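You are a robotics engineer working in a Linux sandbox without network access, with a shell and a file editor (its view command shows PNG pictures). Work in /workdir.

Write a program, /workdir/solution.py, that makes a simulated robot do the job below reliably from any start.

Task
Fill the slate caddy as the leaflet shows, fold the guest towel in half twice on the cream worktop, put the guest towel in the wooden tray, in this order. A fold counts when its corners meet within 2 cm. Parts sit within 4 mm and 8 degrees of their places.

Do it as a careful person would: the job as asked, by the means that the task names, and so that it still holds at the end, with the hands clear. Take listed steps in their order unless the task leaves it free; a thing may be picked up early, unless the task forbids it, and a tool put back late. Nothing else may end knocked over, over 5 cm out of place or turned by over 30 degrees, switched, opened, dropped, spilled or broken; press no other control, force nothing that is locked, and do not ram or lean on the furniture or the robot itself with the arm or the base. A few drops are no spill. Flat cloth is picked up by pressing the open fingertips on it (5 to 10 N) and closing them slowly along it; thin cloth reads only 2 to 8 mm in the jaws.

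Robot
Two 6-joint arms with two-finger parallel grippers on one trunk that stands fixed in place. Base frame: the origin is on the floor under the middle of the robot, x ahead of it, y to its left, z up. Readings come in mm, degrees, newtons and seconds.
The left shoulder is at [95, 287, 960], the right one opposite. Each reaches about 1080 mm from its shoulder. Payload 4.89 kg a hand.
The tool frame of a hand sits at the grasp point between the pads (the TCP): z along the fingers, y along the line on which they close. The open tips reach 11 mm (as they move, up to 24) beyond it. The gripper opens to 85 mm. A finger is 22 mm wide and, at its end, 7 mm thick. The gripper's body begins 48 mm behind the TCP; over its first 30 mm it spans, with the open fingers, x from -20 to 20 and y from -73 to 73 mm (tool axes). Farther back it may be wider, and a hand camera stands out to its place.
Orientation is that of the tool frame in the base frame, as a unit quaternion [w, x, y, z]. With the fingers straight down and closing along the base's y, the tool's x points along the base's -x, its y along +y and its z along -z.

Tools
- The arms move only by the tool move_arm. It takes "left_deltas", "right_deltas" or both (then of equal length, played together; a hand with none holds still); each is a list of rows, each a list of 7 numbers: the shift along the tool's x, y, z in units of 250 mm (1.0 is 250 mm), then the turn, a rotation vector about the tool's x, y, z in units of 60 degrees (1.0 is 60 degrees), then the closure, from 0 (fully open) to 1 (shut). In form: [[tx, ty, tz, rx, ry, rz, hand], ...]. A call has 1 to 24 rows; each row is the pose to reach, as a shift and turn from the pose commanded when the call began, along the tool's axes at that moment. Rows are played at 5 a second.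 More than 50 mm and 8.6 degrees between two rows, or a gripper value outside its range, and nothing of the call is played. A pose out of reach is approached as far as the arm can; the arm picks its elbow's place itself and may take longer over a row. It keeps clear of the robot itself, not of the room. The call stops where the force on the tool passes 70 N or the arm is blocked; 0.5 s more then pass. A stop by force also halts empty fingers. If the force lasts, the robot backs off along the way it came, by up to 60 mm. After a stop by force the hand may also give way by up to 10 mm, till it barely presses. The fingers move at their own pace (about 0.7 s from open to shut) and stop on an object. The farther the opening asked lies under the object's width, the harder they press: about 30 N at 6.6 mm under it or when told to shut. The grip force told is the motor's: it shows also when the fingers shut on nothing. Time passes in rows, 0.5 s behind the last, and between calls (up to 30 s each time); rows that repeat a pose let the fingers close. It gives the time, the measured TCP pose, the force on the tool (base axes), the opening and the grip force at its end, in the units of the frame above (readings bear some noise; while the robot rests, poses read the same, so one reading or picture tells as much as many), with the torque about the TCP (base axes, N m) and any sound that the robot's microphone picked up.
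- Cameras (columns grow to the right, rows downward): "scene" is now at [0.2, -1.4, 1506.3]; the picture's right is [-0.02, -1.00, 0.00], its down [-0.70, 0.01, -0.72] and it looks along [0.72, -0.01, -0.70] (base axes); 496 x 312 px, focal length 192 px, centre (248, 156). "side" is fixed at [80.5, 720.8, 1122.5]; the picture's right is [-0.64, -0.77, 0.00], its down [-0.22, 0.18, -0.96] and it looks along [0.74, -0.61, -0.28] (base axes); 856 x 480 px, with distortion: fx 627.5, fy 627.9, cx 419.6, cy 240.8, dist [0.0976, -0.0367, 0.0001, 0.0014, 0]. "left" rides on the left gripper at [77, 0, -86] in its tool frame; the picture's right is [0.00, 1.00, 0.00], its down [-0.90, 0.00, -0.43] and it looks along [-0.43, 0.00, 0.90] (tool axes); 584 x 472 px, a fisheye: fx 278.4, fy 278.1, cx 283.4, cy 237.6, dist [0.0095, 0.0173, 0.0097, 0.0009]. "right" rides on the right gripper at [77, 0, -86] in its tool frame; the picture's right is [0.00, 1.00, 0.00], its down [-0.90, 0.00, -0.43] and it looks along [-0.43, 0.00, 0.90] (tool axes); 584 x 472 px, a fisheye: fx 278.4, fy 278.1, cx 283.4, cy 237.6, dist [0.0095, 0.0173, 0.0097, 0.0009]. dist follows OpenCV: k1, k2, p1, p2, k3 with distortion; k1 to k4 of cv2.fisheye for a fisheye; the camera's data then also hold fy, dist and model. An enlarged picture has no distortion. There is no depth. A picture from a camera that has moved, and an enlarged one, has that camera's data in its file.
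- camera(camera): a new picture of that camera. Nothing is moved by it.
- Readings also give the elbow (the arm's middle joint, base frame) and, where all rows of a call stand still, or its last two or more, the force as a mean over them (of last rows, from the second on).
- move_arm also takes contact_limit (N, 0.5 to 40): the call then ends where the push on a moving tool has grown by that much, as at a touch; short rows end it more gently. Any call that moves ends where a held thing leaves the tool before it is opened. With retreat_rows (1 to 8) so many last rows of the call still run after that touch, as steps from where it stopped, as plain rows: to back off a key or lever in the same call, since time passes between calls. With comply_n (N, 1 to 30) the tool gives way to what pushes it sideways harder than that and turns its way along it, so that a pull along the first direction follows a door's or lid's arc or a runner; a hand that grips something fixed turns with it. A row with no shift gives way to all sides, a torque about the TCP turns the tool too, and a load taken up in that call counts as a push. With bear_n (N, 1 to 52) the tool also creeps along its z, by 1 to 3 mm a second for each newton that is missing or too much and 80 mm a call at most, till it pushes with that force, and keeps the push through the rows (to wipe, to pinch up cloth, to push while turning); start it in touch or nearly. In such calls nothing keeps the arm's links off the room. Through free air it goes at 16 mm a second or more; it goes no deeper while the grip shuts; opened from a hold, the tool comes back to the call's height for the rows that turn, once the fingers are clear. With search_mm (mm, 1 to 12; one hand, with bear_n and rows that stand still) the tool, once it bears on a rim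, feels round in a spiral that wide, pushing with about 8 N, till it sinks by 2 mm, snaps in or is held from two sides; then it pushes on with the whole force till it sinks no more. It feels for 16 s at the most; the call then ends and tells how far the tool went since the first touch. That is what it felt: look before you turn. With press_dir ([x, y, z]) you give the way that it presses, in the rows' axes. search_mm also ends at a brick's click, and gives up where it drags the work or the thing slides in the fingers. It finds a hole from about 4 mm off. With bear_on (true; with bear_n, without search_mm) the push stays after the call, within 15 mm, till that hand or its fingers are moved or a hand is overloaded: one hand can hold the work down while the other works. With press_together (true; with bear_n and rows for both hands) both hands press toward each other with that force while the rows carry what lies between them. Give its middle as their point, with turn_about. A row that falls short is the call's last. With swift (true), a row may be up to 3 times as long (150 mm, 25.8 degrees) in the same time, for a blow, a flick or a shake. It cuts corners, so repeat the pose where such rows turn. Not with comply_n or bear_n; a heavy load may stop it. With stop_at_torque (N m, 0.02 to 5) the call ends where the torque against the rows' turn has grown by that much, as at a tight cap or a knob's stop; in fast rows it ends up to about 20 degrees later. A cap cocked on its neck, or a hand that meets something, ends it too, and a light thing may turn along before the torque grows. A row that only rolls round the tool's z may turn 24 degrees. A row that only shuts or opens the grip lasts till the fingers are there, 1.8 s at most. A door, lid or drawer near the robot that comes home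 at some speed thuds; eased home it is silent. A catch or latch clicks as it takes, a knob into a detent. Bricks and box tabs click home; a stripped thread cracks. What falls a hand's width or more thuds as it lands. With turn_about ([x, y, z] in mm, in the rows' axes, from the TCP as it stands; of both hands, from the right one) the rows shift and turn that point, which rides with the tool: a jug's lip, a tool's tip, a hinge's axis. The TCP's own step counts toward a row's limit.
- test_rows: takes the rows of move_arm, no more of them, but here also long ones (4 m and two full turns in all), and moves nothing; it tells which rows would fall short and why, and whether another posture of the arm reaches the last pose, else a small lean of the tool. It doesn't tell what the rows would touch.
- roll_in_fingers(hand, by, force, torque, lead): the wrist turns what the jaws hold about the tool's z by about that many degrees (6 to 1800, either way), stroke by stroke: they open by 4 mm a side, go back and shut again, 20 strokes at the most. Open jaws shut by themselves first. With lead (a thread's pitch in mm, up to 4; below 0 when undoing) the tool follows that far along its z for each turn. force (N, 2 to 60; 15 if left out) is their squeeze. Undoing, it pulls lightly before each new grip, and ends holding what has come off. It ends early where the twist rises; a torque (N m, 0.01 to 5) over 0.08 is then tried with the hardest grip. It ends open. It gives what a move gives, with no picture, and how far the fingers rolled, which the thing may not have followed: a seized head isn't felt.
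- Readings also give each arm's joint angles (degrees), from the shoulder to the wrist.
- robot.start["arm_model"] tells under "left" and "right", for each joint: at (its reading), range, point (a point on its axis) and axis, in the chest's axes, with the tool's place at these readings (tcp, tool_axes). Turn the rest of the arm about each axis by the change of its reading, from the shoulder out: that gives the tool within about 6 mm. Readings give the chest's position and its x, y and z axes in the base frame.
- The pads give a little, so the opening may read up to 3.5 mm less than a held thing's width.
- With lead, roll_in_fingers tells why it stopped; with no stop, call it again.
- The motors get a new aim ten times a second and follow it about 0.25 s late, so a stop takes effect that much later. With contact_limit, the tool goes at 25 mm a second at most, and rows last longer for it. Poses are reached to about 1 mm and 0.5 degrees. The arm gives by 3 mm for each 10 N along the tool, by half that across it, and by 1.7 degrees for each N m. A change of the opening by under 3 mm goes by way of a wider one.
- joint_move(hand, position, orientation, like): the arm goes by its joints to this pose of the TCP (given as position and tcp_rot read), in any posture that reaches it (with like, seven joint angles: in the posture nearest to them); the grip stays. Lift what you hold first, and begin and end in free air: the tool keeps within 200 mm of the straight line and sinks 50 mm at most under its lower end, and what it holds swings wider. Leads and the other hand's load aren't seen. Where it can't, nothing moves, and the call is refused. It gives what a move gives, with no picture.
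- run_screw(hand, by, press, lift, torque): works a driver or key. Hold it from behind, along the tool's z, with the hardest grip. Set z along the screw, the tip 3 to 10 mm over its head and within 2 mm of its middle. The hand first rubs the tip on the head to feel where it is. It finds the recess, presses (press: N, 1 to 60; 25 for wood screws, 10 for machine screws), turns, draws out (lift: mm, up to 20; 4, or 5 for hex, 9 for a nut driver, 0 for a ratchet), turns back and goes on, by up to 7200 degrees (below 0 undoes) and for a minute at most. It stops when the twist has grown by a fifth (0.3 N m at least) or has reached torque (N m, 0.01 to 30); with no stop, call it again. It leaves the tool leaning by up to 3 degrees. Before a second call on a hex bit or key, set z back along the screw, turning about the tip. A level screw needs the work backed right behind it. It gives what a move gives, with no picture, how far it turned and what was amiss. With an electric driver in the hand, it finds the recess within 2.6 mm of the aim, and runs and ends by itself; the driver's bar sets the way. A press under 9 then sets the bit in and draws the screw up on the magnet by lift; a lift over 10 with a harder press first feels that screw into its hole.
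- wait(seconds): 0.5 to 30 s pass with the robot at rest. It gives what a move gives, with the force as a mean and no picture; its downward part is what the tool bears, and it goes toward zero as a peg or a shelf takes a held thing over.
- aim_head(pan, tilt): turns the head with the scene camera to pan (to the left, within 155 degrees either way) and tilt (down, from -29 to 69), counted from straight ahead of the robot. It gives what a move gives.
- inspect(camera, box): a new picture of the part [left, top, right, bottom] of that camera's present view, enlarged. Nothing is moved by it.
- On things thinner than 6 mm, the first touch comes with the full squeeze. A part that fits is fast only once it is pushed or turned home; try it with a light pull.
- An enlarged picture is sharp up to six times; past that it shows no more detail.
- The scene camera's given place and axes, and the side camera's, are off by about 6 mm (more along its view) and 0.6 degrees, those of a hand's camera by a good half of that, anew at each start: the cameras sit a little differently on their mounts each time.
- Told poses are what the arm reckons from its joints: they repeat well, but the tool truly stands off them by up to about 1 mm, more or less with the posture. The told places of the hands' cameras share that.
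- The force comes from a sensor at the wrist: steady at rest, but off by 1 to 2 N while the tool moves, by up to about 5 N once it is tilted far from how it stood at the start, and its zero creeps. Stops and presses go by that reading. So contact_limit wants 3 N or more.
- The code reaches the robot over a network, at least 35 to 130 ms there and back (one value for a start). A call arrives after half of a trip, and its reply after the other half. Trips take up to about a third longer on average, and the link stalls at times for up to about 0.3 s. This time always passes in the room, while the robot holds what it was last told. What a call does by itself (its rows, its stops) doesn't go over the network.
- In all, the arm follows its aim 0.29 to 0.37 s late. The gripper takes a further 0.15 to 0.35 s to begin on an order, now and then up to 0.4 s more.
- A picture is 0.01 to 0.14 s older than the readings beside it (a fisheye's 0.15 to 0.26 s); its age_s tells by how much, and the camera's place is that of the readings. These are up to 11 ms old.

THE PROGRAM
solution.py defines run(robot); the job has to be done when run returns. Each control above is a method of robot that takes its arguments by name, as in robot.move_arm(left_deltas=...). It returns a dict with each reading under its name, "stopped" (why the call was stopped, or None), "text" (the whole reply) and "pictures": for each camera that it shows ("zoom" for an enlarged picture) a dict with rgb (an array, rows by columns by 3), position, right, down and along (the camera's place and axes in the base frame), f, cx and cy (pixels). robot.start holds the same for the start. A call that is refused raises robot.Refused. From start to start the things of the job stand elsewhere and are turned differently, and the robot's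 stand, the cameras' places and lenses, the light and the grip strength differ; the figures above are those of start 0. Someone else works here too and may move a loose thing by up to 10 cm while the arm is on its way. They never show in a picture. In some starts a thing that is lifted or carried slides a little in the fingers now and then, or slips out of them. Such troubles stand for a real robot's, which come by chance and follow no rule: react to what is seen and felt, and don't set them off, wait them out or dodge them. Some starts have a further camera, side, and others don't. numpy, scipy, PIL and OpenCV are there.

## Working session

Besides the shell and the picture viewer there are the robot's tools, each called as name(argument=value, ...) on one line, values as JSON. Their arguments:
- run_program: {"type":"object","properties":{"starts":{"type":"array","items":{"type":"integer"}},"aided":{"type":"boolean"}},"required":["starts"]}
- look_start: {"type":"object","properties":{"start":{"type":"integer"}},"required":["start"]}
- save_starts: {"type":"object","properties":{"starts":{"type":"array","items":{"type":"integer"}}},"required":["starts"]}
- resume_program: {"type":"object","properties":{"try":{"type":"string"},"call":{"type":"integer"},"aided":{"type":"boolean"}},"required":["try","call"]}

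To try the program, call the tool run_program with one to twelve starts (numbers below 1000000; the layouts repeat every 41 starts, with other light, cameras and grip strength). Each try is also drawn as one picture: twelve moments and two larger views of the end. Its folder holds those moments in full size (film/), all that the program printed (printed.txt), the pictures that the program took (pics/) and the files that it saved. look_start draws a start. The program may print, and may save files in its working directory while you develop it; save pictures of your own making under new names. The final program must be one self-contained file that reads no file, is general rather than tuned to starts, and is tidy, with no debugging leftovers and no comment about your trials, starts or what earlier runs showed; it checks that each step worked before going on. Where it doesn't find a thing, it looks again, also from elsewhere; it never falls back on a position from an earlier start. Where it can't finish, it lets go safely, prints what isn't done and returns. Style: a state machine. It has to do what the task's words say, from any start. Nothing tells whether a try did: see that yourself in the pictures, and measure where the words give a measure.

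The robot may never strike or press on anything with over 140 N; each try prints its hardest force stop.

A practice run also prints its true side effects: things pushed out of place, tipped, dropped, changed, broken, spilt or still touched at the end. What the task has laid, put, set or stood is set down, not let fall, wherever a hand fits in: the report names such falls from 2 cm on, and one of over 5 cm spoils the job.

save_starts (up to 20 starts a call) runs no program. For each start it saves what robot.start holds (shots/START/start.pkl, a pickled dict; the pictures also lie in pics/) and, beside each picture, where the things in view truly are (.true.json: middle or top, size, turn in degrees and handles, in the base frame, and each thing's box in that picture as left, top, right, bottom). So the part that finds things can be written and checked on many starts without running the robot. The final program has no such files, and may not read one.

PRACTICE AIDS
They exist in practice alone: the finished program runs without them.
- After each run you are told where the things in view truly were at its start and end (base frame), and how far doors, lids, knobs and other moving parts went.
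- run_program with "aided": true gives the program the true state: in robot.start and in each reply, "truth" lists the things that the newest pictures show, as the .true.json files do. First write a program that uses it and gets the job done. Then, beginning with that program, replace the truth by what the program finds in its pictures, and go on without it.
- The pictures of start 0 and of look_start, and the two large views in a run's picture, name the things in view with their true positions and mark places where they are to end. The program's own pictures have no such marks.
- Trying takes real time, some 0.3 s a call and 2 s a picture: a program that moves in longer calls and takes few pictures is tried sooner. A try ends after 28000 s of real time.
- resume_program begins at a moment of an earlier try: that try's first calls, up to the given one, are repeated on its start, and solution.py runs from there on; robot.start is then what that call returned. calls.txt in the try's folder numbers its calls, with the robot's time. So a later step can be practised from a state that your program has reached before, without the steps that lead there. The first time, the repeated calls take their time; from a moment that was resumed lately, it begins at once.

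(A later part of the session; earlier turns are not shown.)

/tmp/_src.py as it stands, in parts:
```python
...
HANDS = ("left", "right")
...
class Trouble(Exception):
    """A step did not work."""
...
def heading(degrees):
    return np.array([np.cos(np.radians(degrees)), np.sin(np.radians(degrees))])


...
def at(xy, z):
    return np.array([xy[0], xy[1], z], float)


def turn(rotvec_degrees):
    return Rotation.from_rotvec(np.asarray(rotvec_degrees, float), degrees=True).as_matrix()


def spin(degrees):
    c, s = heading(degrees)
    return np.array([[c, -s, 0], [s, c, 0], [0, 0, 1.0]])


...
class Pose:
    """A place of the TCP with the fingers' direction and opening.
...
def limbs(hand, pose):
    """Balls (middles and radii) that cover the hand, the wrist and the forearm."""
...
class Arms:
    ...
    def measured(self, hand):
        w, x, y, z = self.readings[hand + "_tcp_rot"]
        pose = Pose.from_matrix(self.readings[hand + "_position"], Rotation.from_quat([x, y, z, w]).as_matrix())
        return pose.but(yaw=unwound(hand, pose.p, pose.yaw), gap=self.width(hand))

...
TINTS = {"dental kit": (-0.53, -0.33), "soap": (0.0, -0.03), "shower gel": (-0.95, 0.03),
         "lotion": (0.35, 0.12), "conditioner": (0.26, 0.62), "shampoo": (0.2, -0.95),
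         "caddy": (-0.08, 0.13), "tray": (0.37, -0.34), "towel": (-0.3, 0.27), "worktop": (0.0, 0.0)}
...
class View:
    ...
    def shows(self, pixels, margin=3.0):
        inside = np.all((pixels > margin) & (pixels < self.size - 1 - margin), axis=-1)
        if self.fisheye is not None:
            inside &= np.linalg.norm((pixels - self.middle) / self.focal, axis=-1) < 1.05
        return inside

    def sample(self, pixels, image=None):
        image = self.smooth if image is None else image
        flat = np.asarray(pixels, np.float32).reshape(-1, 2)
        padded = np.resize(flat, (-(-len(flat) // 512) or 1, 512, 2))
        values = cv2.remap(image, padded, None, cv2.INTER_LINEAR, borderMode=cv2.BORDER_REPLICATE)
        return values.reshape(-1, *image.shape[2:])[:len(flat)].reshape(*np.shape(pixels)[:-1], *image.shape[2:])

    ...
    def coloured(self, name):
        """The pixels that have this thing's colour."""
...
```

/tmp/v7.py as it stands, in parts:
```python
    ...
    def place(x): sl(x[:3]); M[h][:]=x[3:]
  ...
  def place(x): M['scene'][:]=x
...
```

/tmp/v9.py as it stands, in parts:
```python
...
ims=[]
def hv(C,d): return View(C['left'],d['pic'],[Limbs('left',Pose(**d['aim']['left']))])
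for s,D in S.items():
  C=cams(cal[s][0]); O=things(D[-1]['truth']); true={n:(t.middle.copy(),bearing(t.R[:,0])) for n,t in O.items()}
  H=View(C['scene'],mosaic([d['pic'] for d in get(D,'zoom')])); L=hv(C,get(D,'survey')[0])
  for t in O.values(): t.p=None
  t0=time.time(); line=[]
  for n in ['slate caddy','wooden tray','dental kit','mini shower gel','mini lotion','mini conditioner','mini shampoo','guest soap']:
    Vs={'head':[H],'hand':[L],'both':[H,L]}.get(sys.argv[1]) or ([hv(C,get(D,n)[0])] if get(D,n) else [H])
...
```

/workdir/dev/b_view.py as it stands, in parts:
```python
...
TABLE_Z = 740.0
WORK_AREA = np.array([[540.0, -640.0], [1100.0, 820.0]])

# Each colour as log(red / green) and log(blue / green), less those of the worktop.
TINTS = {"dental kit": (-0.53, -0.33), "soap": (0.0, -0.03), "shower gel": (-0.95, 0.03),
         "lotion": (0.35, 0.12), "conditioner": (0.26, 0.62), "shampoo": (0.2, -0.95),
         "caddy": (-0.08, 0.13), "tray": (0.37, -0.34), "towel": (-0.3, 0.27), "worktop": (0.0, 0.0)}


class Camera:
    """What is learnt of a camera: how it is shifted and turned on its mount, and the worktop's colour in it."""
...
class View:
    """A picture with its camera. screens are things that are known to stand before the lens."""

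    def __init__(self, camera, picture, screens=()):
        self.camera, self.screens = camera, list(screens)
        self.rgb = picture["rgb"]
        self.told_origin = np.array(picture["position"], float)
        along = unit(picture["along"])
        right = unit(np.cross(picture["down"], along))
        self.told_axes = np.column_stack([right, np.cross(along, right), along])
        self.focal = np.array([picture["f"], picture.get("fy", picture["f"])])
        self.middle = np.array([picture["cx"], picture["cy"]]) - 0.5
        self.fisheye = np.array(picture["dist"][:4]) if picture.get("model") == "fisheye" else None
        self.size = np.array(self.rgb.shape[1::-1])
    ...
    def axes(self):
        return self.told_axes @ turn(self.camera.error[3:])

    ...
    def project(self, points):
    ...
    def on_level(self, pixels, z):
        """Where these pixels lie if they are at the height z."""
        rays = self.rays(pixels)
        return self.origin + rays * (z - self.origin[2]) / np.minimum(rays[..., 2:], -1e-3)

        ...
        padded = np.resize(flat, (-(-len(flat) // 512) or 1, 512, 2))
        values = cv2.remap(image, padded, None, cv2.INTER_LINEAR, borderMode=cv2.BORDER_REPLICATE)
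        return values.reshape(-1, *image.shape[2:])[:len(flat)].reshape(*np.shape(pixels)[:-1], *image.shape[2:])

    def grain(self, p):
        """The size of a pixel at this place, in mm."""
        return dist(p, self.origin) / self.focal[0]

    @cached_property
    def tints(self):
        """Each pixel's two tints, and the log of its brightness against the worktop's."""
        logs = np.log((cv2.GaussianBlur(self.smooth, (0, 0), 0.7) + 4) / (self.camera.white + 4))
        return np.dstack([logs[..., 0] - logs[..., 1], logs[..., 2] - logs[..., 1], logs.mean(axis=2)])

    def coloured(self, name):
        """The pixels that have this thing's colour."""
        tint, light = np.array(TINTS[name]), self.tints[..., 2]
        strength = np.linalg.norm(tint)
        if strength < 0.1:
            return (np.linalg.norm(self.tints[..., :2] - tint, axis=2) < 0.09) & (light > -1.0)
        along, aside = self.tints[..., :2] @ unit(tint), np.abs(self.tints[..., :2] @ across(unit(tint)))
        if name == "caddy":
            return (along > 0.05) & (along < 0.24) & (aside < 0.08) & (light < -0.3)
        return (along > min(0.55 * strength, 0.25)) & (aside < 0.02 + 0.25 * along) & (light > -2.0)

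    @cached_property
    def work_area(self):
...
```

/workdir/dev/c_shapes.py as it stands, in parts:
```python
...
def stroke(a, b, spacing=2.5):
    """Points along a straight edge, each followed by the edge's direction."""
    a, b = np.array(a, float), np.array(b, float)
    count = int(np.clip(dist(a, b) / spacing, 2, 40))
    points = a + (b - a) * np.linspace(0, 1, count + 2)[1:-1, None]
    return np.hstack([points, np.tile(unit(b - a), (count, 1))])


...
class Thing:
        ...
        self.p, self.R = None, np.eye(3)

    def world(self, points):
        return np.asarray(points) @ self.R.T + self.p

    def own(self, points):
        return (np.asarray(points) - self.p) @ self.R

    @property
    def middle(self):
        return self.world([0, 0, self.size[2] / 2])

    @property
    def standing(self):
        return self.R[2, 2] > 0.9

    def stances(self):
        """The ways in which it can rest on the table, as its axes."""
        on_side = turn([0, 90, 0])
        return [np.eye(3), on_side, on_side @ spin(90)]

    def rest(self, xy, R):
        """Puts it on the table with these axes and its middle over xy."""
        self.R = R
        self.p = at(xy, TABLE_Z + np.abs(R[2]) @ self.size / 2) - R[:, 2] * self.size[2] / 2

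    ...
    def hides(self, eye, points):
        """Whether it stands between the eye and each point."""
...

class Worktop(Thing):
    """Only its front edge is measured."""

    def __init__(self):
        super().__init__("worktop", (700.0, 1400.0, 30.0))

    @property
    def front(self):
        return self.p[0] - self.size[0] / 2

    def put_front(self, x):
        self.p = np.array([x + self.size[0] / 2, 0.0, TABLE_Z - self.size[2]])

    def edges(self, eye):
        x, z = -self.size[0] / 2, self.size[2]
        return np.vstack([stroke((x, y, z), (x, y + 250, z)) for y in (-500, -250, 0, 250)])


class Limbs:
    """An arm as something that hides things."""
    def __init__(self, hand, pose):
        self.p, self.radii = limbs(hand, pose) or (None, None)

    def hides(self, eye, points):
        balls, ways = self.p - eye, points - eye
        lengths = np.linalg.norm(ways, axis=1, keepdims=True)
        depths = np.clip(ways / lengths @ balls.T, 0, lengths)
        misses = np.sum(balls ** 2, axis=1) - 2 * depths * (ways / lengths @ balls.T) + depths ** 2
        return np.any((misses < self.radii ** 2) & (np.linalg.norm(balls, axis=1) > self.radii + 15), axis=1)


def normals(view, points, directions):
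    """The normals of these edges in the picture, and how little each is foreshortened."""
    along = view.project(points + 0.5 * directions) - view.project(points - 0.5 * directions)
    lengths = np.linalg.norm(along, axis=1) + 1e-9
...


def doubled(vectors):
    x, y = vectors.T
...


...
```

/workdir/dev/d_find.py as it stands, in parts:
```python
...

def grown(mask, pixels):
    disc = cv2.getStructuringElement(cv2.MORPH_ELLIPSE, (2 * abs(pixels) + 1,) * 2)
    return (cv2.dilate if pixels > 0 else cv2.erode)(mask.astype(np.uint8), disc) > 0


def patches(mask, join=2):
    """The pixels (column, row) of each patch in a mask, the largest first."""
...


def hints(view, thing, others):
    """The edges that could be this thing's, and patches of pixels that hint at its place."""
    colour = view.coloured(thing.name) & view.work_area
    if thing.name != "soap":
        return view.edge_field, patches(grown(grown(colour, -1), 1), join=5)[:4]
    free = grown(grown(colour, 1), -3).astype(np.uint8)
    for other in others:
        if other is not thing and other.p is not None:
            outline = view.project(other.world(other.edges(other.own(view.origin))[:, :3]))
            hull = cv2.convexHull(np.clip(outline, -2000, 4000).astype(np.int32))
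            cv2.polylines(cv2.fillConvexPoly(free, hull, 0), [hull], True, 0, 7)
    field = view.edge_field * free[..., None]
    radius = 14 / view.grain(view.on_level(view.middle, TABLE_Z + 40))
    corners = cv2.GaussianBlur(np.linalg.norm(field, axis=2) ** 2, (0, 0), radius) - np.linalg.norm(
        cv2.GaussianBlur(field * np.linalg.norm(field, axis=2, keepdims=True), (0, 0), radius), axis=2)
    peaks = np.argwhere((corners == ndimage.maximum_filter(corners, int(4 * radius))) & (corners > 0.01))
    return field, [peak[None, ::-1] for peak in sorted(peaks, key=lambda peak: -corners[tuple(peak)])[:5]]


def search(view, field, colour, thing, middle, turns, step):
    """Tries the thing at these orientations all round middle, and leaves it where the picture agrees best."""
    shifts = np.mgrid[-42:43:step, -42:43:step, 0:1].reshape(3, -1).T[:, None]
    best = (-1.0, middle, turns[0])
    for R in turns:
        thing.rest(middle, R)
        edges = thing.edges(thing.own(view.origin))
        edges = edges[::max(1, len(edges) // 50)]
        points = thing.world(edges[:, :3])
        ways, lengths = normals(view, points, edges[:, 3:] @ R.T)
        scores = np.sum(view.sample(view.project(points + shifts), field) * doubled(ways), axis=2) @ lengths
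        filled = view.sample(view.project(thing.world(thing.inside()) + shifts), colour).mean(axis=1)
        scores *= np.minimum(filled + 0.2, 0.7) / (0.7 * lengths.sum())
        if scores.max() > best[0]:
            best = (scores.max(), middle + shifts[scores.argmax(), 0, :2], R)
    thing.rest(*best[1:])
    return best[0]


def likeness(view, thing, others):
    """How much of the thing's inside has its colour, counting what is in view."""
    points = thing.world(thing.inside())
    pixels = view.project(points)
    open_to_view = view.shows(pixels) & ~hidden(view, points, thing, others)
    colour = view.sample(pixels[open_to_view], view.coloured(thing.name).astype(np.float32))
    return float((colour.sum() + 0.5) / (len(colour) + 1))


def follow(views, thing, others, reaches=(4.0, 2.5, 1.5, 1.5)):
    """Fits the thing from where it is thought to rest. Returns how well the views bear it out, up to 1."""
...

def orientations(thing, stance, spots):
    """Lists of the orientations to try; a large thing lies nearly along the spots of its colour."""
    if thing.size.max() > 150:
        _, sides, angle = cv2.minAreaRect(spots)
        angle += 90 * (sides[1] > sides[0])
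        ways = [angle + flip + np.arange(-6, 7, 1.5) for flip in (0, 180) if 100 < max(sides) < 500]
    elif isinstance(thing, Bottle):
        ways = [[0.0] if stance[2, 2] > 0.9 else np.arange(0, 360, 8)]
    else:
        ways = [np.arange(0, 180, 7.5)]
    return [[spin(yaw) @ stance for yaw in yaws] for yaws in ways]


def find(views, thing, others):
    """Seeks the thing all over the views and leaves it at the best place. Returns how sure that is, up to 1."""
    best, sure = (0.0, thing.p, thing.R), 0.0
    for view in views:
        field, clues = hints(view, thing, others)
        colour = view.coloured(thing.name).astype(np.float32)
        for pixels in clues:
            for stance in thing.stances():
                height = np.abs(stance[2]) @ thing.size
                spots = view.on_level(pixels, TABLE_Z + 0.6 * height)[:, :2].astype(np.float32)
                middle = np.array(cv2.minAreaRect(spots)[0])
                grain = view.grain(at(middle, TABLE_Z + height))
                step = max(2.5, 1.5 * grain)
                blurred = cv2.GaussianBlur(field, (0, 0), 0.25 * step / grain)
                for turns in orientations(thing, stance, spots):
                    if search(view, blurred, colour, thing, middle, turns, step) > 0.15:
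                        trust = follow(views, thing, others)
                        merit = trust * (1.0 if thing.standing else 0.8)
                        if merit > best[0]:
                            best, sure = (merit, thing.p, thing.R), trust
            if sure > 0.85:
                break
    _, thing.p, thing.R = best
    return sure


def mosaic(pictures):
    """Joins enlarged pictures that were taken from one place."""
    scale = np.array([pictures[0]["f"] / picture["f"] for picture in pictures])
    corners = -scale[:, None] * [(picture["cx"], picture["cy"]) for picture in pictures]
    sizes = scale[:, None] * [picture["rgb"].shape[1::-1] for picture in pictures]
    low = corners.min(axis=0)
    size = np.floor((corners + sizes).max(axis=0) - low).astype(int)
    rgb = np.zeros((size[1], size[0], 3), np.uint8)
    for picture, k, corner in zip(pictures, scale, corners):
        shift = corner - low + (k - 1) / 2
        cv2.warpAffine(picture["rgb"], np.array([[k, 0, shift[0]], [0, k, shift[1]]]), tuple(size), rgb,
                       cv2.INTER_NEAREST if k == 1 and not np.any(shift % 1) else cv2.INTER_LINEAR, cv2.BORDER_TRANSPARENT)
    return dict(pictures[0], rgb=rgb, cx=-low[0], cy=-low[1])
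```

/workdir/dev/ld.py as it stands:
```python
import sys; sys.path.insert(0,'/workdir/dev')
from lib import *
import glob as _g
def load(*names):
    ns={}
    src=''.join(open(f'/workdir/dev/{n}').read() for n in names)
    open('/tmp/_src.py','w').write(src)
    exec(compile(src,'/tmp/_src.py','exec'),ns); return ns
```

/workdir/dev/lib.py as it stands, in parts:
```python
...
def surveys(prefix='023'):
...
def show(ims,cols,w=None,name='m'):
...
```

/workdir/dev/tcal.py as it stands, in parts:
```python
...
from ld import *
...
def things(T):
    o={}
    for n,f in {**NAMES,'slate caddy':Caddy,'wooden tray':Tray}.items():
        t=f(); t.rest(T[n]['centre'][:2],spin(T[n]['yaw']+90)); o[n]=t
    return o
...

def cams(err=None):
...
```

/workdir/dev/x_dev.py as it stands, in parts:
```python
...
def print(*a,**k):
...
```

View /workdir/out/m.png

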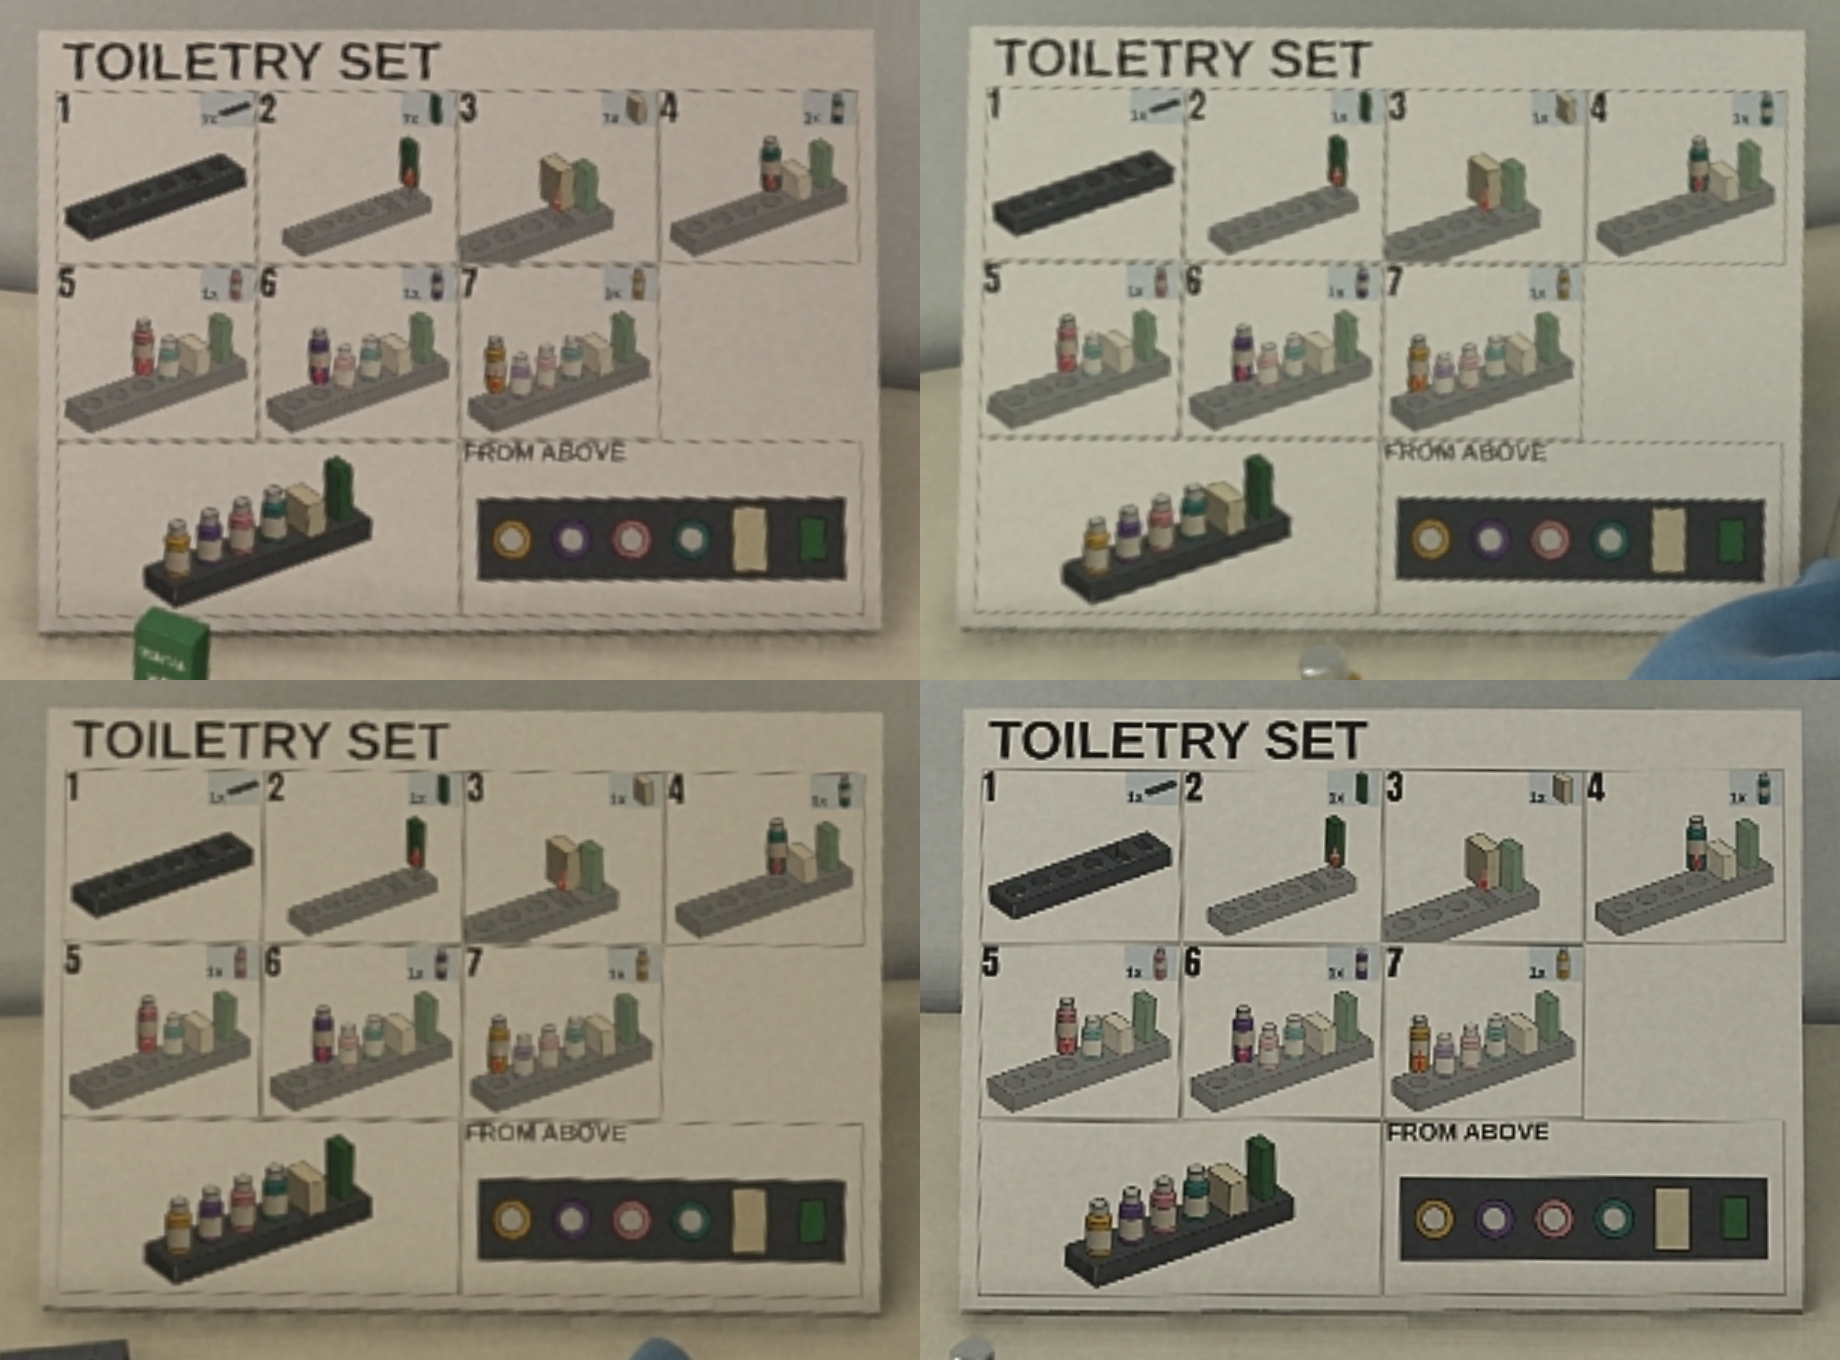

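```bash
cd /workdir && python3 - <<'E'
s=open('dev/b_view.py').read()
s=s.replace('[1100.0, 820.0]','[1250.0, 820.0]').replace('"caddy": (-0.08, 0.13), ','"caddy": (-0.08, 0.13), "leaflet": (-0.08, 0.13), ').replace('"soap": (0.0, -0.03)','"soap": (0.0, -0.05)')
s=s.replace('''            return (np.linalg.norm(self.tints[..., :2] - tint, axis=2) < 0.09) & (light > -1.0)''','''            return np.all(np.abs(self.tints[..., :2] - tint) < (0.07, 0.11), axis=2) & (light > -1.0)''')
s=s.replace('''if name == "caddy":''','''if strength < 0.2:''').replace('along > 0.05) & (along < 0.24)','along > 0.04) & (along < 0.24)')
s=s.replace(''', "tray": (0.37, -0.34), "towel": (-0.3, 0.27), "worktop": (0.0, 0.0)}''',''', "tray": (0.37, -0.34),
         "towel": (-0.3, 0.27), "worktop": (0.0, 0.0)}''')
open('dev/b_view.py','w').write(s)

s=open('dev/c_shapes.py').read()
s=s.replace('''class Worktop(Thing):''','''class Leaflet(Thing):
    """A sheet that leans back, with a dark strip that shows the filled caddy from above."""

    STRIP, RINGS = ((-9.0, 30.0), (-193.0, 71.0)), (-116.0, -86.0, -56.0, -26.0)

    def __init__(self):
        super().__init__("leaflet", (193.0, 420.0, 265.0))

    def on_sheet(self, y, height):
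        back, up = heading(62.0)
        return np.stack(np.broadcast_arrays(height * back - self.size[0] / 2, y, height * up), axis=-1)

    def stances(self):
        return [np.eye(3)]

    def room(self, points):
        return np.maximum(super().room(points), (self.own(points) - self.on_sheet(0, 0)) @ turn([0, -62, 0])[:, 2])

    def edges(self, eye):
        parts = []
        for (left, low), (right, high) in (self.STRIP, ((210.0, 5.0), (-210.0, 305.0))):
            corners = self.on_sheet(np.array([left, right, right, left]), np.array([low, low, high, high]))
            parts += [stroke(corners[k - 1], corners[k]) for k in range(4)]
        return np.vstack(parts)

    def inside(self):
        return self.on_sheet(np.array([-15.0, -71.0, -131.0, -187.0])[:, None], np.array([36.0, 65.0])).reshape(-1, 3)


class Worktop(Thing):''')
open('dev/c_shapes.py','w').write(s)

s=open('dev/d_find.py').read()
s=s.replace('''    """The edges that could be this thing's, and patches of pixels that hint at its place."""''','''    """Patches of pixels that hint at the thing's place: its colour or, for the soap, corners on the bare worktop."""''')
s=s.replace('return view.edge_field, patches(grown(grown(colour, -1), 1), join=5)[:4]','return patches(grown(grown(colour, -1), 1), join=3 if thing.size.max() > 150 else 5)[:8]')
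s=s.replace('return field, [peak','return [peak').replace('[tuple(peak)])[:5]]','[tuple(peak)])[:8]]')
s=s.replace('''        field, clues = hints(view, thing, others)
''','').replace('for pixels in clues:','for pixels in hints(view, thing, others):').replace('cv2.GaussianBlur(field, (0, 0), 0.25','cv2.GaussianBlur(view.edge_field, (0, 0), 0.25')
s=s.replace('''        thing.rest(middle, R)
        edges''','''        thing.rest(middle, R)
        thing.p = thing.p + at(middle - thing.world(thing.inside()).mean(axis=0)[:2], 0)
        edges''').replace('best = (scores.max(), middle + shifts[scores.argmax(), 0, :2], R)','best = (scores.max(), (thing.middle + shifts[scores.argmax(), 0])[:2], R)')
s=s.replace('''        angle += 90 * (sides[1] > sides[0])
''','''        angle += 90 * ((sides[1] > sides[0]) != (thing.size[1] > thing.size[0]))
''')
s=s.replace('''                height = np.abs(stance[2]) @ thing.size
                spots = view.on_level(pixels, TABLE_Z + 0.6 * height)[:, :2].astype(np.float32)
                middle = np.array(cv2.minAreaRect(spots)[0])
                grain = view.grain(at(middle, TABLE_Z + height))
''','''                thing.rest((0, 0), stance)
                level = thing.world(thing.inside())[:, 2].mean()
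                spots = view.on_level(pixels, level)[:, :2].astype(np.float32)
                middle = np.array(cv2.minAreaRect(spots)[0])
                grain = view.grain(at(middle, level))
''')
s+='''

class Eyes:
    """Takes pictures as views."""

    def __init__(self, robot, arms):
        self.robot, self.arms = robot, arms
        self.cameras = {name: Camera() for name in ("scene", *HANDS)}
        self.wide = None

    def view(self, camera, picture):
        screens = [Limbs(hand, self.arms.measured(hand)) for hand in HANDS]
        return View(self.cameras[camera], picture, screens)

    def hand(self, hand):
        return self.view(hand, self.robot.camera(camera=hand)["pictures"][hand])

    def aim_head(self, pan, tilt):
        self.robot.aim_head(pan=pan, tilt=tilt)
        self.wide = self.view("scene", self.robot.camera(camera="scene")["pictures"]["scene"])

    def enlarge(self, middle, width):
        size = self.wide.size * min(1.0, max(width / self.wide.size[0], 1 / 6))
        low = np.clip(middle - size / 2, 0, self.wide.size - size).astype(int)
        box = [*low.tolist(), *(low + size.astype(int)).tolist()]
        return self.robot.inspect(camera="scene", box=box)["pictures"]["zoom"]

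    def zoom(self, p, width):
        """The head's view of a place, so many mm wide."""
        depth = (p - self.wide.origin) @ self.wide.axes[:, 2]
        return self.view("scene", self.enlarge(self.wide.project(p), width * self.wide.focal[0] / depth))

    def worktop(self):
        """The head's view of the whole work area."""
        width = 0.62 * self.wide.focal[0]
        right, left = (self.wide.project([700.0, y, TABLE_Z + 40]) for y in WORK_AREA[:, 1])
        row = self.wide.project([830.0, 0.0, TABLE_Z + 20])[1]
        columns = np.linspace(left[0] + width / 2, right[0] - width / 2, int((right[0] - left[0]) / (width - 4)) + 1)
        return self.view("scene", mosaic([self.enlarge(np.array([column, row]), width) for column in columns]))
'''
open('dev/d_find.py','w').write(s)
s=open('dev/tcal.py').read()
s=s.replace("'wooden tray':Tray}","'wooden tray':Tray,'leaflet':Leaflet}")
open('dev/tcal.py','w').write(s)
E
sed -i "s/'wooden tray','dental kit'/'wooden tray','leaflet','dental kit'/" /tmp/v9.py
python3 /tmp/v9.py head > /tmp/o1 & python3 /tmp/v9.py close > /tmp/o2; wait; cat /tmp/o1; cut -d'|' -f4- /tmp/o2
```

```text
0 4.3 addy 1.00 0.6 | tray 1.00 0.7 | flet 0.76 0.6 |  kit 0.91 0.8 |  gel 0.90 1.0 | tion 0.90 1.2 | oner 0.93 1.0 | mpoo 0.90 0.8 | soap 0.94 0.9
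1 8.4 addy 1.00 1.0 | tray 1.00 1.6 | flet 0.79 304.8/45 |  kit 0.93 2.0 |  gel 0.95 1.3 | tion 0.89 1.4 | oner 0.92 1.9 | mpoo 0.65 2.8 | soap 0.70 8.7
11 4.4 addy 1.00 0.6 | tray 1.00 1.1 | flet 0.83 0.9 |  kit 0.99 1.2 |  gel 0.94 0.9 | tion 0.93 0.2 | oner 0.94 1.4 | mpoo 0.90 0.8 | soap 0.99 0.8
17 3.3 addy 1.00 0.2 | tray 1.00 1.1 | flet 1.00 0.6 |  kit 0.93 0.9/3 |  gel 0.97 1.3 | tion 0.92 1.1 | oner 0.98 0.2 | mpoo 0.93 0.7 | soap 0.90 1.0
22 6.6 addy 1.00 1.4 | tray 1.00 2.7 | flet 0.98 3.3 |  kit 0.98 5.1 |  gel 0.90 4.8 | tion 0.93 2.2 | oner 0.93 3.3 | mpoo 0.93 1.8 | soap 0.63 5.7/34
25 2.9 addy 1.00 1.3 | tray 1.00 2.0 | flet 1.00 0.7 |  kit 0.98 1.7 |  gel 0.97 1.0 | tion 0.93 1.7 | oner 0.93 3.1 | mpoo 0.95 2.1 | soap 0.92 0.8
31 6.8 addy 0.99 0.9 | tray 1.00 2.3 | flet 1.00 1.4 |  kit 0.98 0.1 |  gel 0.93 1.5 | tion 0.94 1.9 | oner 0.95 1.9 | mpoo 0.91 1.6 | soap 0.84 2.0
33 4.5 addy 1.00 1.2 | tray 1.00 2.2 | flet 1.00 0.7 |  kit 0.97 1.9 |  gel 0.84 1.6 | tion 0.87 0.4 | oner 0.88 1.3 | mpoo 0.92 0.7 | soap 0.93 0.8
34 5.7 addy 1.00 1.2 | tray 1.00 0.6 | flet 0.96 5.6/-3 |  kit 0.94 1.0/2 |  gel 0.95 0.6 | tion 0.92 1.7 | oner 0.94 1.3 | mpoo 0.91 1.4 | soap 0.83 0.9
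40 3.4 addy 1.00 1.1 | tray 1.00 1.8 | flet 1.00 1.5 |  kit 0.99 2.6 |  gel 0.93 3.2 | tion 0.90 2.9 | oner 0.66 1.8 | mpoo 0.86 0.7 | soap 0.87 2.6
5 3.3 addy 1.00 1.1 | tray 1.00 0.5 | flet 1.00 1.0 |  kit 0.92 0.9/-2 |  gel 0.92 1.7 | tion 0.95 2.4 | oner 0.96 0.6 | mpoo 0.96 2.5 | soap 0.96 2.4
8 4.0 addy 1.00 0.7 | tray 1.00 2.0 | flet 0.96 0.7 |  kit 0.99 1.3 |  gel 0.89 3.1 | tion 0.88 1.1 | oner 0.77 0.7 | mpoo 0.88 1.5 | soap 0.94 1.3/2
  kit 0.89 1.0/2 |  gel 0.91 1.3 | tion 0.95 0.9 | oner 0.89 0.8 | mpoo 0.95 1.2 | soap 0.88 0.4
  kit 0.95 1.3 |  gel 0.97 0.3 | tion 0.95 0.6 | oner 0.99 0.5 | mpoo 0.98 0.6 | soap 0.96 0.7
  kit 0.96 0.4 |  gel 0.99 0.7 | tion 0.99 0.5 | oner 0.96 0.2 | mpoo 0.99 1.2 | soap 0.95 0.8
  kit 0.98 1.2 |  gel 0.94 0.9 | tion 0.95 0.7 | oner 0.96 0.5 | mpoo 0.97 1.0 | soap 0.97 0.3
  kit 0.97 1.3 |  gel 0.98 1.6 | tion 0.96 1.6 | oner 0.94 2.0 | mpoo 0.91 1.5 | soap 0.98 1.7
  kit 0.99 1.7 |  gel 0.86 0.6 | tion 0.89 0.4 | oner 0.92 0.5 | mpoo 0.93 0.9 | soap 0.90 0.8
  kit 0.93 0.3 |  gel 0.86 0.5 | tion 0.84 0.6 | oner 0.86 0.7 | mpoo 0.93 0.7 | soap 0.79 0.6
  kit 0.90 1.1 |  gel 0.83 0.9 | tion 0.84 0.6 | oner 0.90 1.0 | mpoo 0.88 1.2 | soap 0.97 1.4
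  kit 0.99 0.1 |  gel 0.95 0.3 | tion 0.99 1.0 | oner 0.98 0.6 | mpoo 1.00 0.8 | soap 0.33 177.5/6
  kit 0.98 1.2 |  gel 0.96 1.0 | tion 0.96 1.5 | oner 0.99 1.1 | mpoo 0.96 0.8 | soap 0.99 1.0
  kit 0.88 0.6 |  gel 0.95 0.6 | tion 0.87 0.2 | oner 0.90 0.5 | mpoo 0.96 0.6 | soap 0.91 0.7/2
  kit 0.96 0.7 |  gel 0.99 0.1 | tion 0.94 0.2 | oner 0.97 0.3 | mpoo 0.97 0.5 | soap 0.96 0.9
```

```bash
cd /workdir && python3 - <<'E'
s=open('dev/d_find.py').read()
a=s.index('def hints'); b=s.index('def likeness')
s=s[:a]+'''def covered(view, things):
    """The pixels within the outlines of these things."""
    mask = np.zeros(view.rgb.shape[:2], np.uint8)
    for thing in things:
        outline = view.project(thing.world(thing.edges(thing.own(view.origin))[:, :3]))
        cv2.fillConvexPoly(mask, cv2.convexHull(np.clip(outline, -2000, 4000).astype(np.int32)), 1)
    return grown(mask, 3)


def hints(view, thing, others):
    """Patches of pixels that hint at the thing's place: its colour or, for the soap, corners on the bare worktop."""
    known = [other for other in others if other is not thing and other.p is not None]
    colour = view.coloured(thing.name) & view.work_area
    if thing.name != "soap":
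        colour &= ~covered(view, [other for other in known if TINTS[other.name] == TINTS[thing.name]])
        return patches(grown(grown(colour, -1), 1), join=3 if thing.large else 5)[:8]
    field = view.edge_field * (grown(grown(colour, 1), -3) & ~covered(view, known))[..., None]
    strength = np.linalg.norm(field, axis=2, keepdims=True)
    radius = 14 / view.grain(view.on_level(view.middle, TABLE_Z + 40))
    corners = (cv2.GaussianBlur(strength ** 2, (0, 0), radius)
               - np.linalg.norm(cv2.GaussianBlur(field * strength, (0, 0), radius), axis=2))
    peaks = np.argwhere((corners == ndimage.maximum_filter(corners, int(3 * radius))) & (corners > 0.01))
    peaks = [peak[::-1] for peak in sorted(peaks, key=lambda peak: -corners[tuple(peak)])[:8]]
    if thing.p is not None and view.shows(view.project(thing.middle)):
        peaks.insert(0, view.project(thing.middle))
    return [peak[None] for peak in peaks]


def search(view, field, colour, thing, spot, turns, step):
    """Tries the thing at these orientations all round a spot. Returns the best (score, xy, axes) for each."""
    shifts = np.mgrid[-42:43:step, -42:43:step, 0:1].reshape(3, -1).T[:, None]
    guesses = []
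    for R in turns:
        thing.rest(spot, R)
        thing.rest(2 * spot - thing.world(thing.inside()).mean(axis=0)[:2], R)
        edges = thing.edges(thing.own(view.origin))
        edges = edges[::max(1, len(edges) // 50)]
        points = thing.world(edges[:, :3])
        ways, lengths = normals(view, points, edges[:, 3:] @ R.T)
        scores = np.sum(view.sample(view.project(points + shifts), field) * doubled(ways), axis=2) @ lengths
        filled = view.sample(view.project(thing.world(thing.inside()) + shifts), colour).mean(axis=1)
        scores *= np.minimum(filled + 0.2, 0.7) / (0.7 * lengths.sum())
        guesses.append((scores.max(), (thing.middle + shifts[scores.argmax(), 0])[:2], R))
    return sorted(guesses, key=lambda guess: -guess[0])


'''+s[b:]
a=s.index('def orientations'); b=s.index('def mosaic')
s=s[:a]+'''def orientations(thing, stance, spots):
    """The orientations to try; a large thing lies nearly along the spots of its colour."""
    if thing.large:
        _, sides, angle = cv2.minAreaRect(spots)
        angle += 90 * ((sides[1] > sides[0]) != (thing.size[1] > thing.size[0]))
        yaws = [angle + flip + off for flip in (0, 180) for off in np.arange(-6, 7, 1.5) if 100 < max(sides) < 500]
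    elif isinstance(thing, Bottle):
        yaws = [0.0] if stance[2, 2] > 0.9 else np.arange(0, 360, 8)
    else:
        yaws = np.arange(0, 180, 7.5)
    return [spin(yaw) @ stance for yaw in yaws]


def guesses(view, thing, others):
    """Likely places (xy, axes) of the thing, a few for each hint."""
    colour = view.coloured(thing.name).astype(np.float32)
    for pixels in hints(view, thing, others):
        found = []
        for stance in thing.stances():
            thing.rest((0, 0), stance)
            level = thing.world(thing.inside())[:, 2].mean()
            spots = view.on_level(pixels, level)[:, :2].astype(np.float32)
            spot = np.array(cv2.minAreaRect(spots)[0])
            grain = view.grain(at(spot, level))
            step = max(2.5, 1.5 * grain)
            field = cv2.GaussianBlur(view.edge_field, (0, 0), 0.3 * step / grain)
            best = search(view, field, colour, thing, spot, orientations(thing, stance, spots), step)
            found += [(xy, R) for score, xy, R in best[:12 if thing.large else 4] if score > 0.15]
        yield found


def find(views, thing, others):
    """Seeks the thing all over the views and leaves it at the best place. Returns how sure that is, up to 1."""
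    best, sure = (0.0, thing.p, thing.R), 0.0
    for view in views:
        _, thing.p, thing.R = best
        for places in guesses(view, thing, others):
            for xy, R in places:
                thing.rest(xy, R)
                trust = follow(views, thing, others)
                merit = trust * (1.0 if thing.standing else 0.85)
                if merit > best[0]:
                    best, sure = (merit, thing.p, thing.R), trust
            if sure > 0.85:
                break
    _, thing.p, thing.R = best
    return sure


'''+s[b:]
open('dev/d_find.py','w').write(s)
s=open('dev/c_shapes.py').read()
s=s.replace('''    @property
    def standing''','''    @property
    def large(self):
        return self.size.max() > 150

    @property
    def standing''')
open('dev/c_shapes.py','w').write(s)
E
python3 /tmp/v9.py head > /tmp/o1 & python3 /tmp/v9.py hand > /tmp/o2; wait; cat /tmp/o1; cut -d'|' -f1,4- /tmp/o2
```

```text
0 4.1 addy 1.00 0.6 | tray 1.00 0.8 | flet 0.76 0.5 |  kit 0.91 0.8 |  gel 0.90 1.0 | tion 0.90 1.2 | oner 0.93 1.0 | mpoo 0.90 0.8 | soap 0.94 0.9
1 7.7 addy 1.00 1.0 | tray 1.00 1.6 | flet 0.55 26.5/-16 |  kit 0.93 2.0 |  gel 0.95 1.3 | tion 0.89 1.4 | oner 0.92 1.9 | mpoo 0.65 2.8 | soap 0.70 8.7
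11 4.1 addy 1.00 0.6 | tray 1.00 1.1 | flet 0.83 0.9 |  kit 0.99 1.2 |  gel 0.94 0.9 | tion 0.93 0.2 | oner 0.94 1.4 | mpoo 0.90 0.8 | soap 0.99 0.9
17 3.4 addy 1.00 0.2 | tray 1.00 1.1 | flet 1.00 0.6 |  kit 0.93 0.9/3 |  gel 0.97 1.3 | tion 0.92 1.1 | oner 0.98 0.2 | mpoo 0.93 0.7 | soap 0.90 1.0
22 3.0 addy 1.00 1.4 | tray 1.00 1.8 | flet 0.98 3.3 |  kit 0.98 5.1 |  gel 0.90 4.8 | tion 0.93 2.2 | oner 0.93 3.3 | mpoo 0.93 1.8 | soap 0.90 6.1
25 3.1 addy 1.00 1.3 | tray 1.00 2.0 | flet 1.00 0.7 |  kit 0.98 1.7 |  gel 0.97 1.0 | tion 0.93 1.7 | oner 0.93 3.1 | mpoo 0.95 2.1 | soap 0.92 0.8
31 7.3 addy 0.99 0.9 | tray 1.00 2.3 | flet 1.00 1.4 |  kit 0.98 0.1 |  gel 0.93 1.5 | tion 0.94 1.9 | oner 0.95 1.9 | mpoo 0.91 1.6 | soap 0.84 2.0
33 4.5 addy 1.00 1.2 | tray 1.00 2.2 | flet 1.00 0.7 |  kit 0.97 1.9 |  gel 0.84 1.6 | tion 0.87 0.4 | oner 0.88 1.3 | mpoo 0.92 0.7 | soap 0.93 0.9
34 7.1 addy 1.00 1.2 | tray 1.00 0.6 | flet 0.98 0.8 |  kit 0.94 1.0/2 |  gel 0.95 0.6 | tion 0.92 1.7 | oner 0.94 1.3 | mpoo 0.91 1.4 | soap 0.83 1.0
40 4.0 addy 1.00 1.1 | tray 1.00 1.8 | flet 1.00 1.5 |  kit 0.99 2.6 |  gel 0.93 3.2 | tion 0.90 2.9 | oner 0.66 1.8 | mpoo 0.86 0.7 | soap 0.87 2.7
5 3.2 addy 1.00 1.1 | tray 1.00 0.5 | flet 1.00 1.0 |  kit 0.92 1.0/-2 |  gel 0.92 1.7 | tion 0.95 2.4 | oner 0.96 0.6 | mpoo 0.96 2.5 | soap 0.96 2.4/-2
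8 4.4 addy 1.00 0.7 | tray 1.00 2.0 | flet 0.96 0.7 |  kit 0.99 1.3 |  gel 0.89 3.1 | tion 0.88 1.1 | oner 0.77 0.7 | mpoo 0.88 1.5 | soap 0.95 1.9/5
0 8.1 addy none |  kit 0.89 1.8/-11 |  gel 0.86 1.4 | tion 0.92 1.3 | oner 0.96 0.9 | mpoo 0.91 1.3 | soap 0.80 355.7/-82
1 9.0 addy 1.00 1.6 |  kit 0.98 1.3 |  gel 0.91 0.2 | tion 0.97 1.0 | oner 0.94 0.6 | mpoo none | soap 0.75 472.1/70
11 10.2 addy 1.00 1.9 |  kit 0.86 0.5 |  gel 0.89 0.7 | tion 0.88 0.2 | oner 0.87 1.0 | mpoo 0.84 0.5 | soap 0.77 430.1/88
17 4.5 addy 0.10 588.4/7 |  kit 0.88 0.5 |  gel 0.99 0.6 | tion 0.86 0.4 | oner 0.92 0.4 | mpoo 1.00 0.3 | soap 0.89 0.4
22 7.7 addy 1.00 6.3 |  kit 0.86 5.3/2 |  gel 0.94 3.1 | tion 0.95 2.9 | oner 0.93 2.4 | mpoo 0.91 2.8 | soap 0.96 4.9/4
25 9.0 addy 0.23 241.7/84 |  kit 0.91 2.0 |  gel 0.93 2.0 | tion 0.55 1.6 | oner 0.89 1.3 | mpoo 0.94 1.9 | soap 0.77 637.2/-50
31 11.1 addy 0.97 1.3 |  kit 0.90 1.2 |  gel 0.90 1.1 | tion 0.89 1.2 | oner 0.95 1.5 | mpoo none | soap 0.76 671.5/44
33 14.3 addy 0.40 87.4/163 |  kit 0.92 0.5 |  gel 0.79 1.2 | tion 0.83 2.1 | oner 0.91 1.7 | mpoo 0.85 1.0 | soap 0.85 0.8
34 7.9 addy 1.00 1.7 |  kit 0.95 1.2/2 |  gel 0.89 1.3 | tion 1.00 1.8 | oner 0.90 0.9 | mpoo 0.96 1.0 | soap 0.92 2.7
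40 6.7 addy 0.36 413.4/-45 |  kit 0.97 2.6/2 |  gel 1.00 2.8 | tion 0.82 1.2 | oner 0.87 2.9 | mpoo 0.98 1.9 | soap 0.97 2.3
5 12.5 addy 0.11 269.0/93 |  kit 0.93 1.3 |  gel 0.93 1.1 | tion 0.90 1.4 | oner 0.97 1.2 | mpoo 0.99 1.1 | soap 0.81 1.4/2
8 4.9 addy 1.00 0.8 |  kit 0.95 1.9 |  gel 0.90 0.8 | tion 0.98 0.6 | oner 0.91 0.7 | mpoo 0.86 1.8 | soap 0.94 1.1
```

```bash
cd /workdir && python3 - <<'E'
s=open('dev/b_view.py').read()
s=s.replace('''    """A picture with its camera. screens are things that are known to stand before the lens."""

    def __init__(self, camera, picture, screens=()):
        self.camera, self.screens = camera, list(screens)
''','''    """A picture with its camera, the arms as screens before it, and the area (two corners) where things can be."""

    def __init__(self, camera, picture, screens=(), area=WORK_AREA):
        self.camera, self.screens, self.area = camera, list(screens), area
''')
a=s.index('    @cached_property\n    def work_area'); b=s.index('    @cached_property\n    def edge_field')
s=s[:a]+'''    @cached_property
    def work_area(self):
        """The pixels that look past the arms at the area where things can be."""
        pixels = np.mgrid[2:self.size[1]:4, 2:self.size[0]:4][::-1].transpose(1, 2, 0)
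        spots = self.on_level(pixels, TABLE_Z + 5)
        mask = self.shows(pixels) & np.all((spots[..., :2] > self.area[0]) & (spots[..., :2] < self.area[1]), axis=2)
        for screen in self.screens:
            mask[mask] = ~screen.hides(self.origin, spots[mask])
        return cv2.resize(mask.astype(np.uint8), tuple(self.size), interpolation=cv2.INTER_NEAREST) > 0

'''+s[b:]
s=s.replace('''        if strength < 0.1:''','''        if name == "worktop":
            return np.all(np.abs(self.tints[..., :2]) < (0.035, 0.05), axis=2) & (light > -0.25)
        if name == "soap":''')
open('dev/b_view.py','w').write(s)

s=open('dev/c_shapes.py').read()
s=s.replace('''        self.p, self.radii = limbs(hand, pose) or (None, None)
''','''        self.p, self.radii = limbs(hand, pose) or (np.zeros((0, 3)), np.zeros(0))
''')
open('dev/c_shapes.py','w').write(s)

s=open('dev/d_find.py').read()
s=s.replace('''    peaks = [peak[::-1] for peak in sorted(peaks, key=lambda peak: -corners[tuple(peak)])[:8]]
    if thing.p is not None and view.shows(view.project(thing.middle)):
        peaks.insert(0, view.project(thing.middle))
    return [peak[None] for peak in peaks]
''','''    return [peak[None, ::-1] for peak in sorted(peaks, key=lambda peak: -corners[tuple(peak)])[:8]]
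''')
s=s.replace('''    for pixels in hints(view, thing, others):
        found = []
''','''    clues = hints(view, thing, others)
    if thing.p is not None and view.shows(view.project(thing.middle)):
        clues.insert(0, view.project(thing.world(thing.inside())))
    for pixels in clues:
        found = []
''')
s=s.replace('''def mosaic(''','''def track(views, thing, others):
    """Fits the thing where it was or, if it is not there, seeks it. Returns how sure its place is."""
    before = thing.p, thing.R
    trust = follow(views, thing, others) if thing.p is not None else 0.0
    if trust < SURE:
        thing.p, thing.R = before
        trust = find(views, thing, others)
    if trust < LIKELY:
        thing.p, thing.R = before
    return trust


def worktop_area(view):
    """The corners of the part of the worktop that is within the work area."""
    grid = np.mgrid[500:1000:2, WORK_AREA[0, 1]:WORK_AREA[1, 1]:2, TABLE_Z:TABLE_Z + 1][..., 0].transpose(1, 2, 0)
    pixels = view.project(grid)
    bare = view.shows(pixels) & (view.sample(pixels, view.coloured("worktop").astype(np.float32)) > 0.5)
    cells = patches(grown(grown(bare, -3), 3), join=0)
    if not cells or len(cells[0]) < 40000:
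        raise Trouble("the worktop is not in view")
    x, y = grid[cells[0][:, 1], cells[0][:, 0], :2].T
    return np.array([[np.percentile(x, 1.5) - 5, y.min()], [WORK_AREA[1, 0], y.max()]])


def mosaic(''')
s=s.replace('''def grown(''','''SURE, LIKELY = 0.78, 0.6


def grown(''',1)
s=s.replace('''        self.wide = None
''','''        self.wide, self.area = None, WORK_AREA
''').replace('picture, screens)','picture, screens, self.area)')
open('dev/d_find.py','w').write(s)
E
python3 - <<'E'
s=open('/tmp/v9.py').read()
s=s.replace("[Limbs('left',Pose(**d['aim']['left']))])","[Limbs('left',Pose(**d['aim']['left']))],AREA)")
s=s.replace("; L=hv(C,get(D,'survey')[0])","; AREA=worktop_area(H); print(AREA.ravel(),np.array(D[-1]['truth']['cream worktop']['top'][:2])+[-360,710]); L=hv(C,get(D,'survey')[0])")
s=s.replace("  for t in O.values(): t.p=None","  for t in O.values():\n    if t.name!='leaflet': t.p=None").replace("'wooden tray','leaflet',","")
open('/tmp/v9.py','w').write(s)
E
python3 /tmp/v9.py hand
```

```text
Traceback (most recent call last):
  File "/tmp/v9.py", line 8, in <module>
    H=View(C['scene'],mosaic([d['pic'] for d in get(D,'zoom')])); AREA=worktop_area(H); print(AREA.ravel(),np.array(D[-1]['truth']['cream worktop']['top'][:2])+[-360,710]); L=hv(C,get(D,'survey')[0])
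                                                                       ~~~~~~~~~~~~^^^
  File "/tmp/_src.py", line 881, in worktop_area
    raise Trouble("the worktop is not in view")
Trouble: the worktop is not in view
```

```bash
cd /workdir && cat > /tmp/v14.py <<'E'
import sys; sys.path.insert(0,'/workdir/dev')
from tcal import *
S=surveys(); cal=pickle.load(open('out/cal.pkl','rb'))
ims=[]
for s in (0,8,33,25,34,11):
  D=S[s]; C=cams(cal[s][0])
  H=View(C['scene'],mosaic([d['pic'] for d in get(D,'zoom')])); print(C['scene'].white)
  t=H.tints; ims.append(np.clip(128+np.dstack([t[...,0]*800,t[...,2]*200,t[...,1]*800]),0,255).astype(np.uint8)); ims.append(H.coloured('worktop').astype(np.uint8)*255)
show(ims,2,w=900)
E
python3 /tmp/v14.py
```

```text
[146.52937 135.12767 122.23917]
[130.69293 125.52385 114.44969]
[138.53983  127.38217  104.874695]
[144.87305  139.4054   120.825516]
[110.04705  106.160355  96.359436]
[121.21887 113.23538  93.82014]
```

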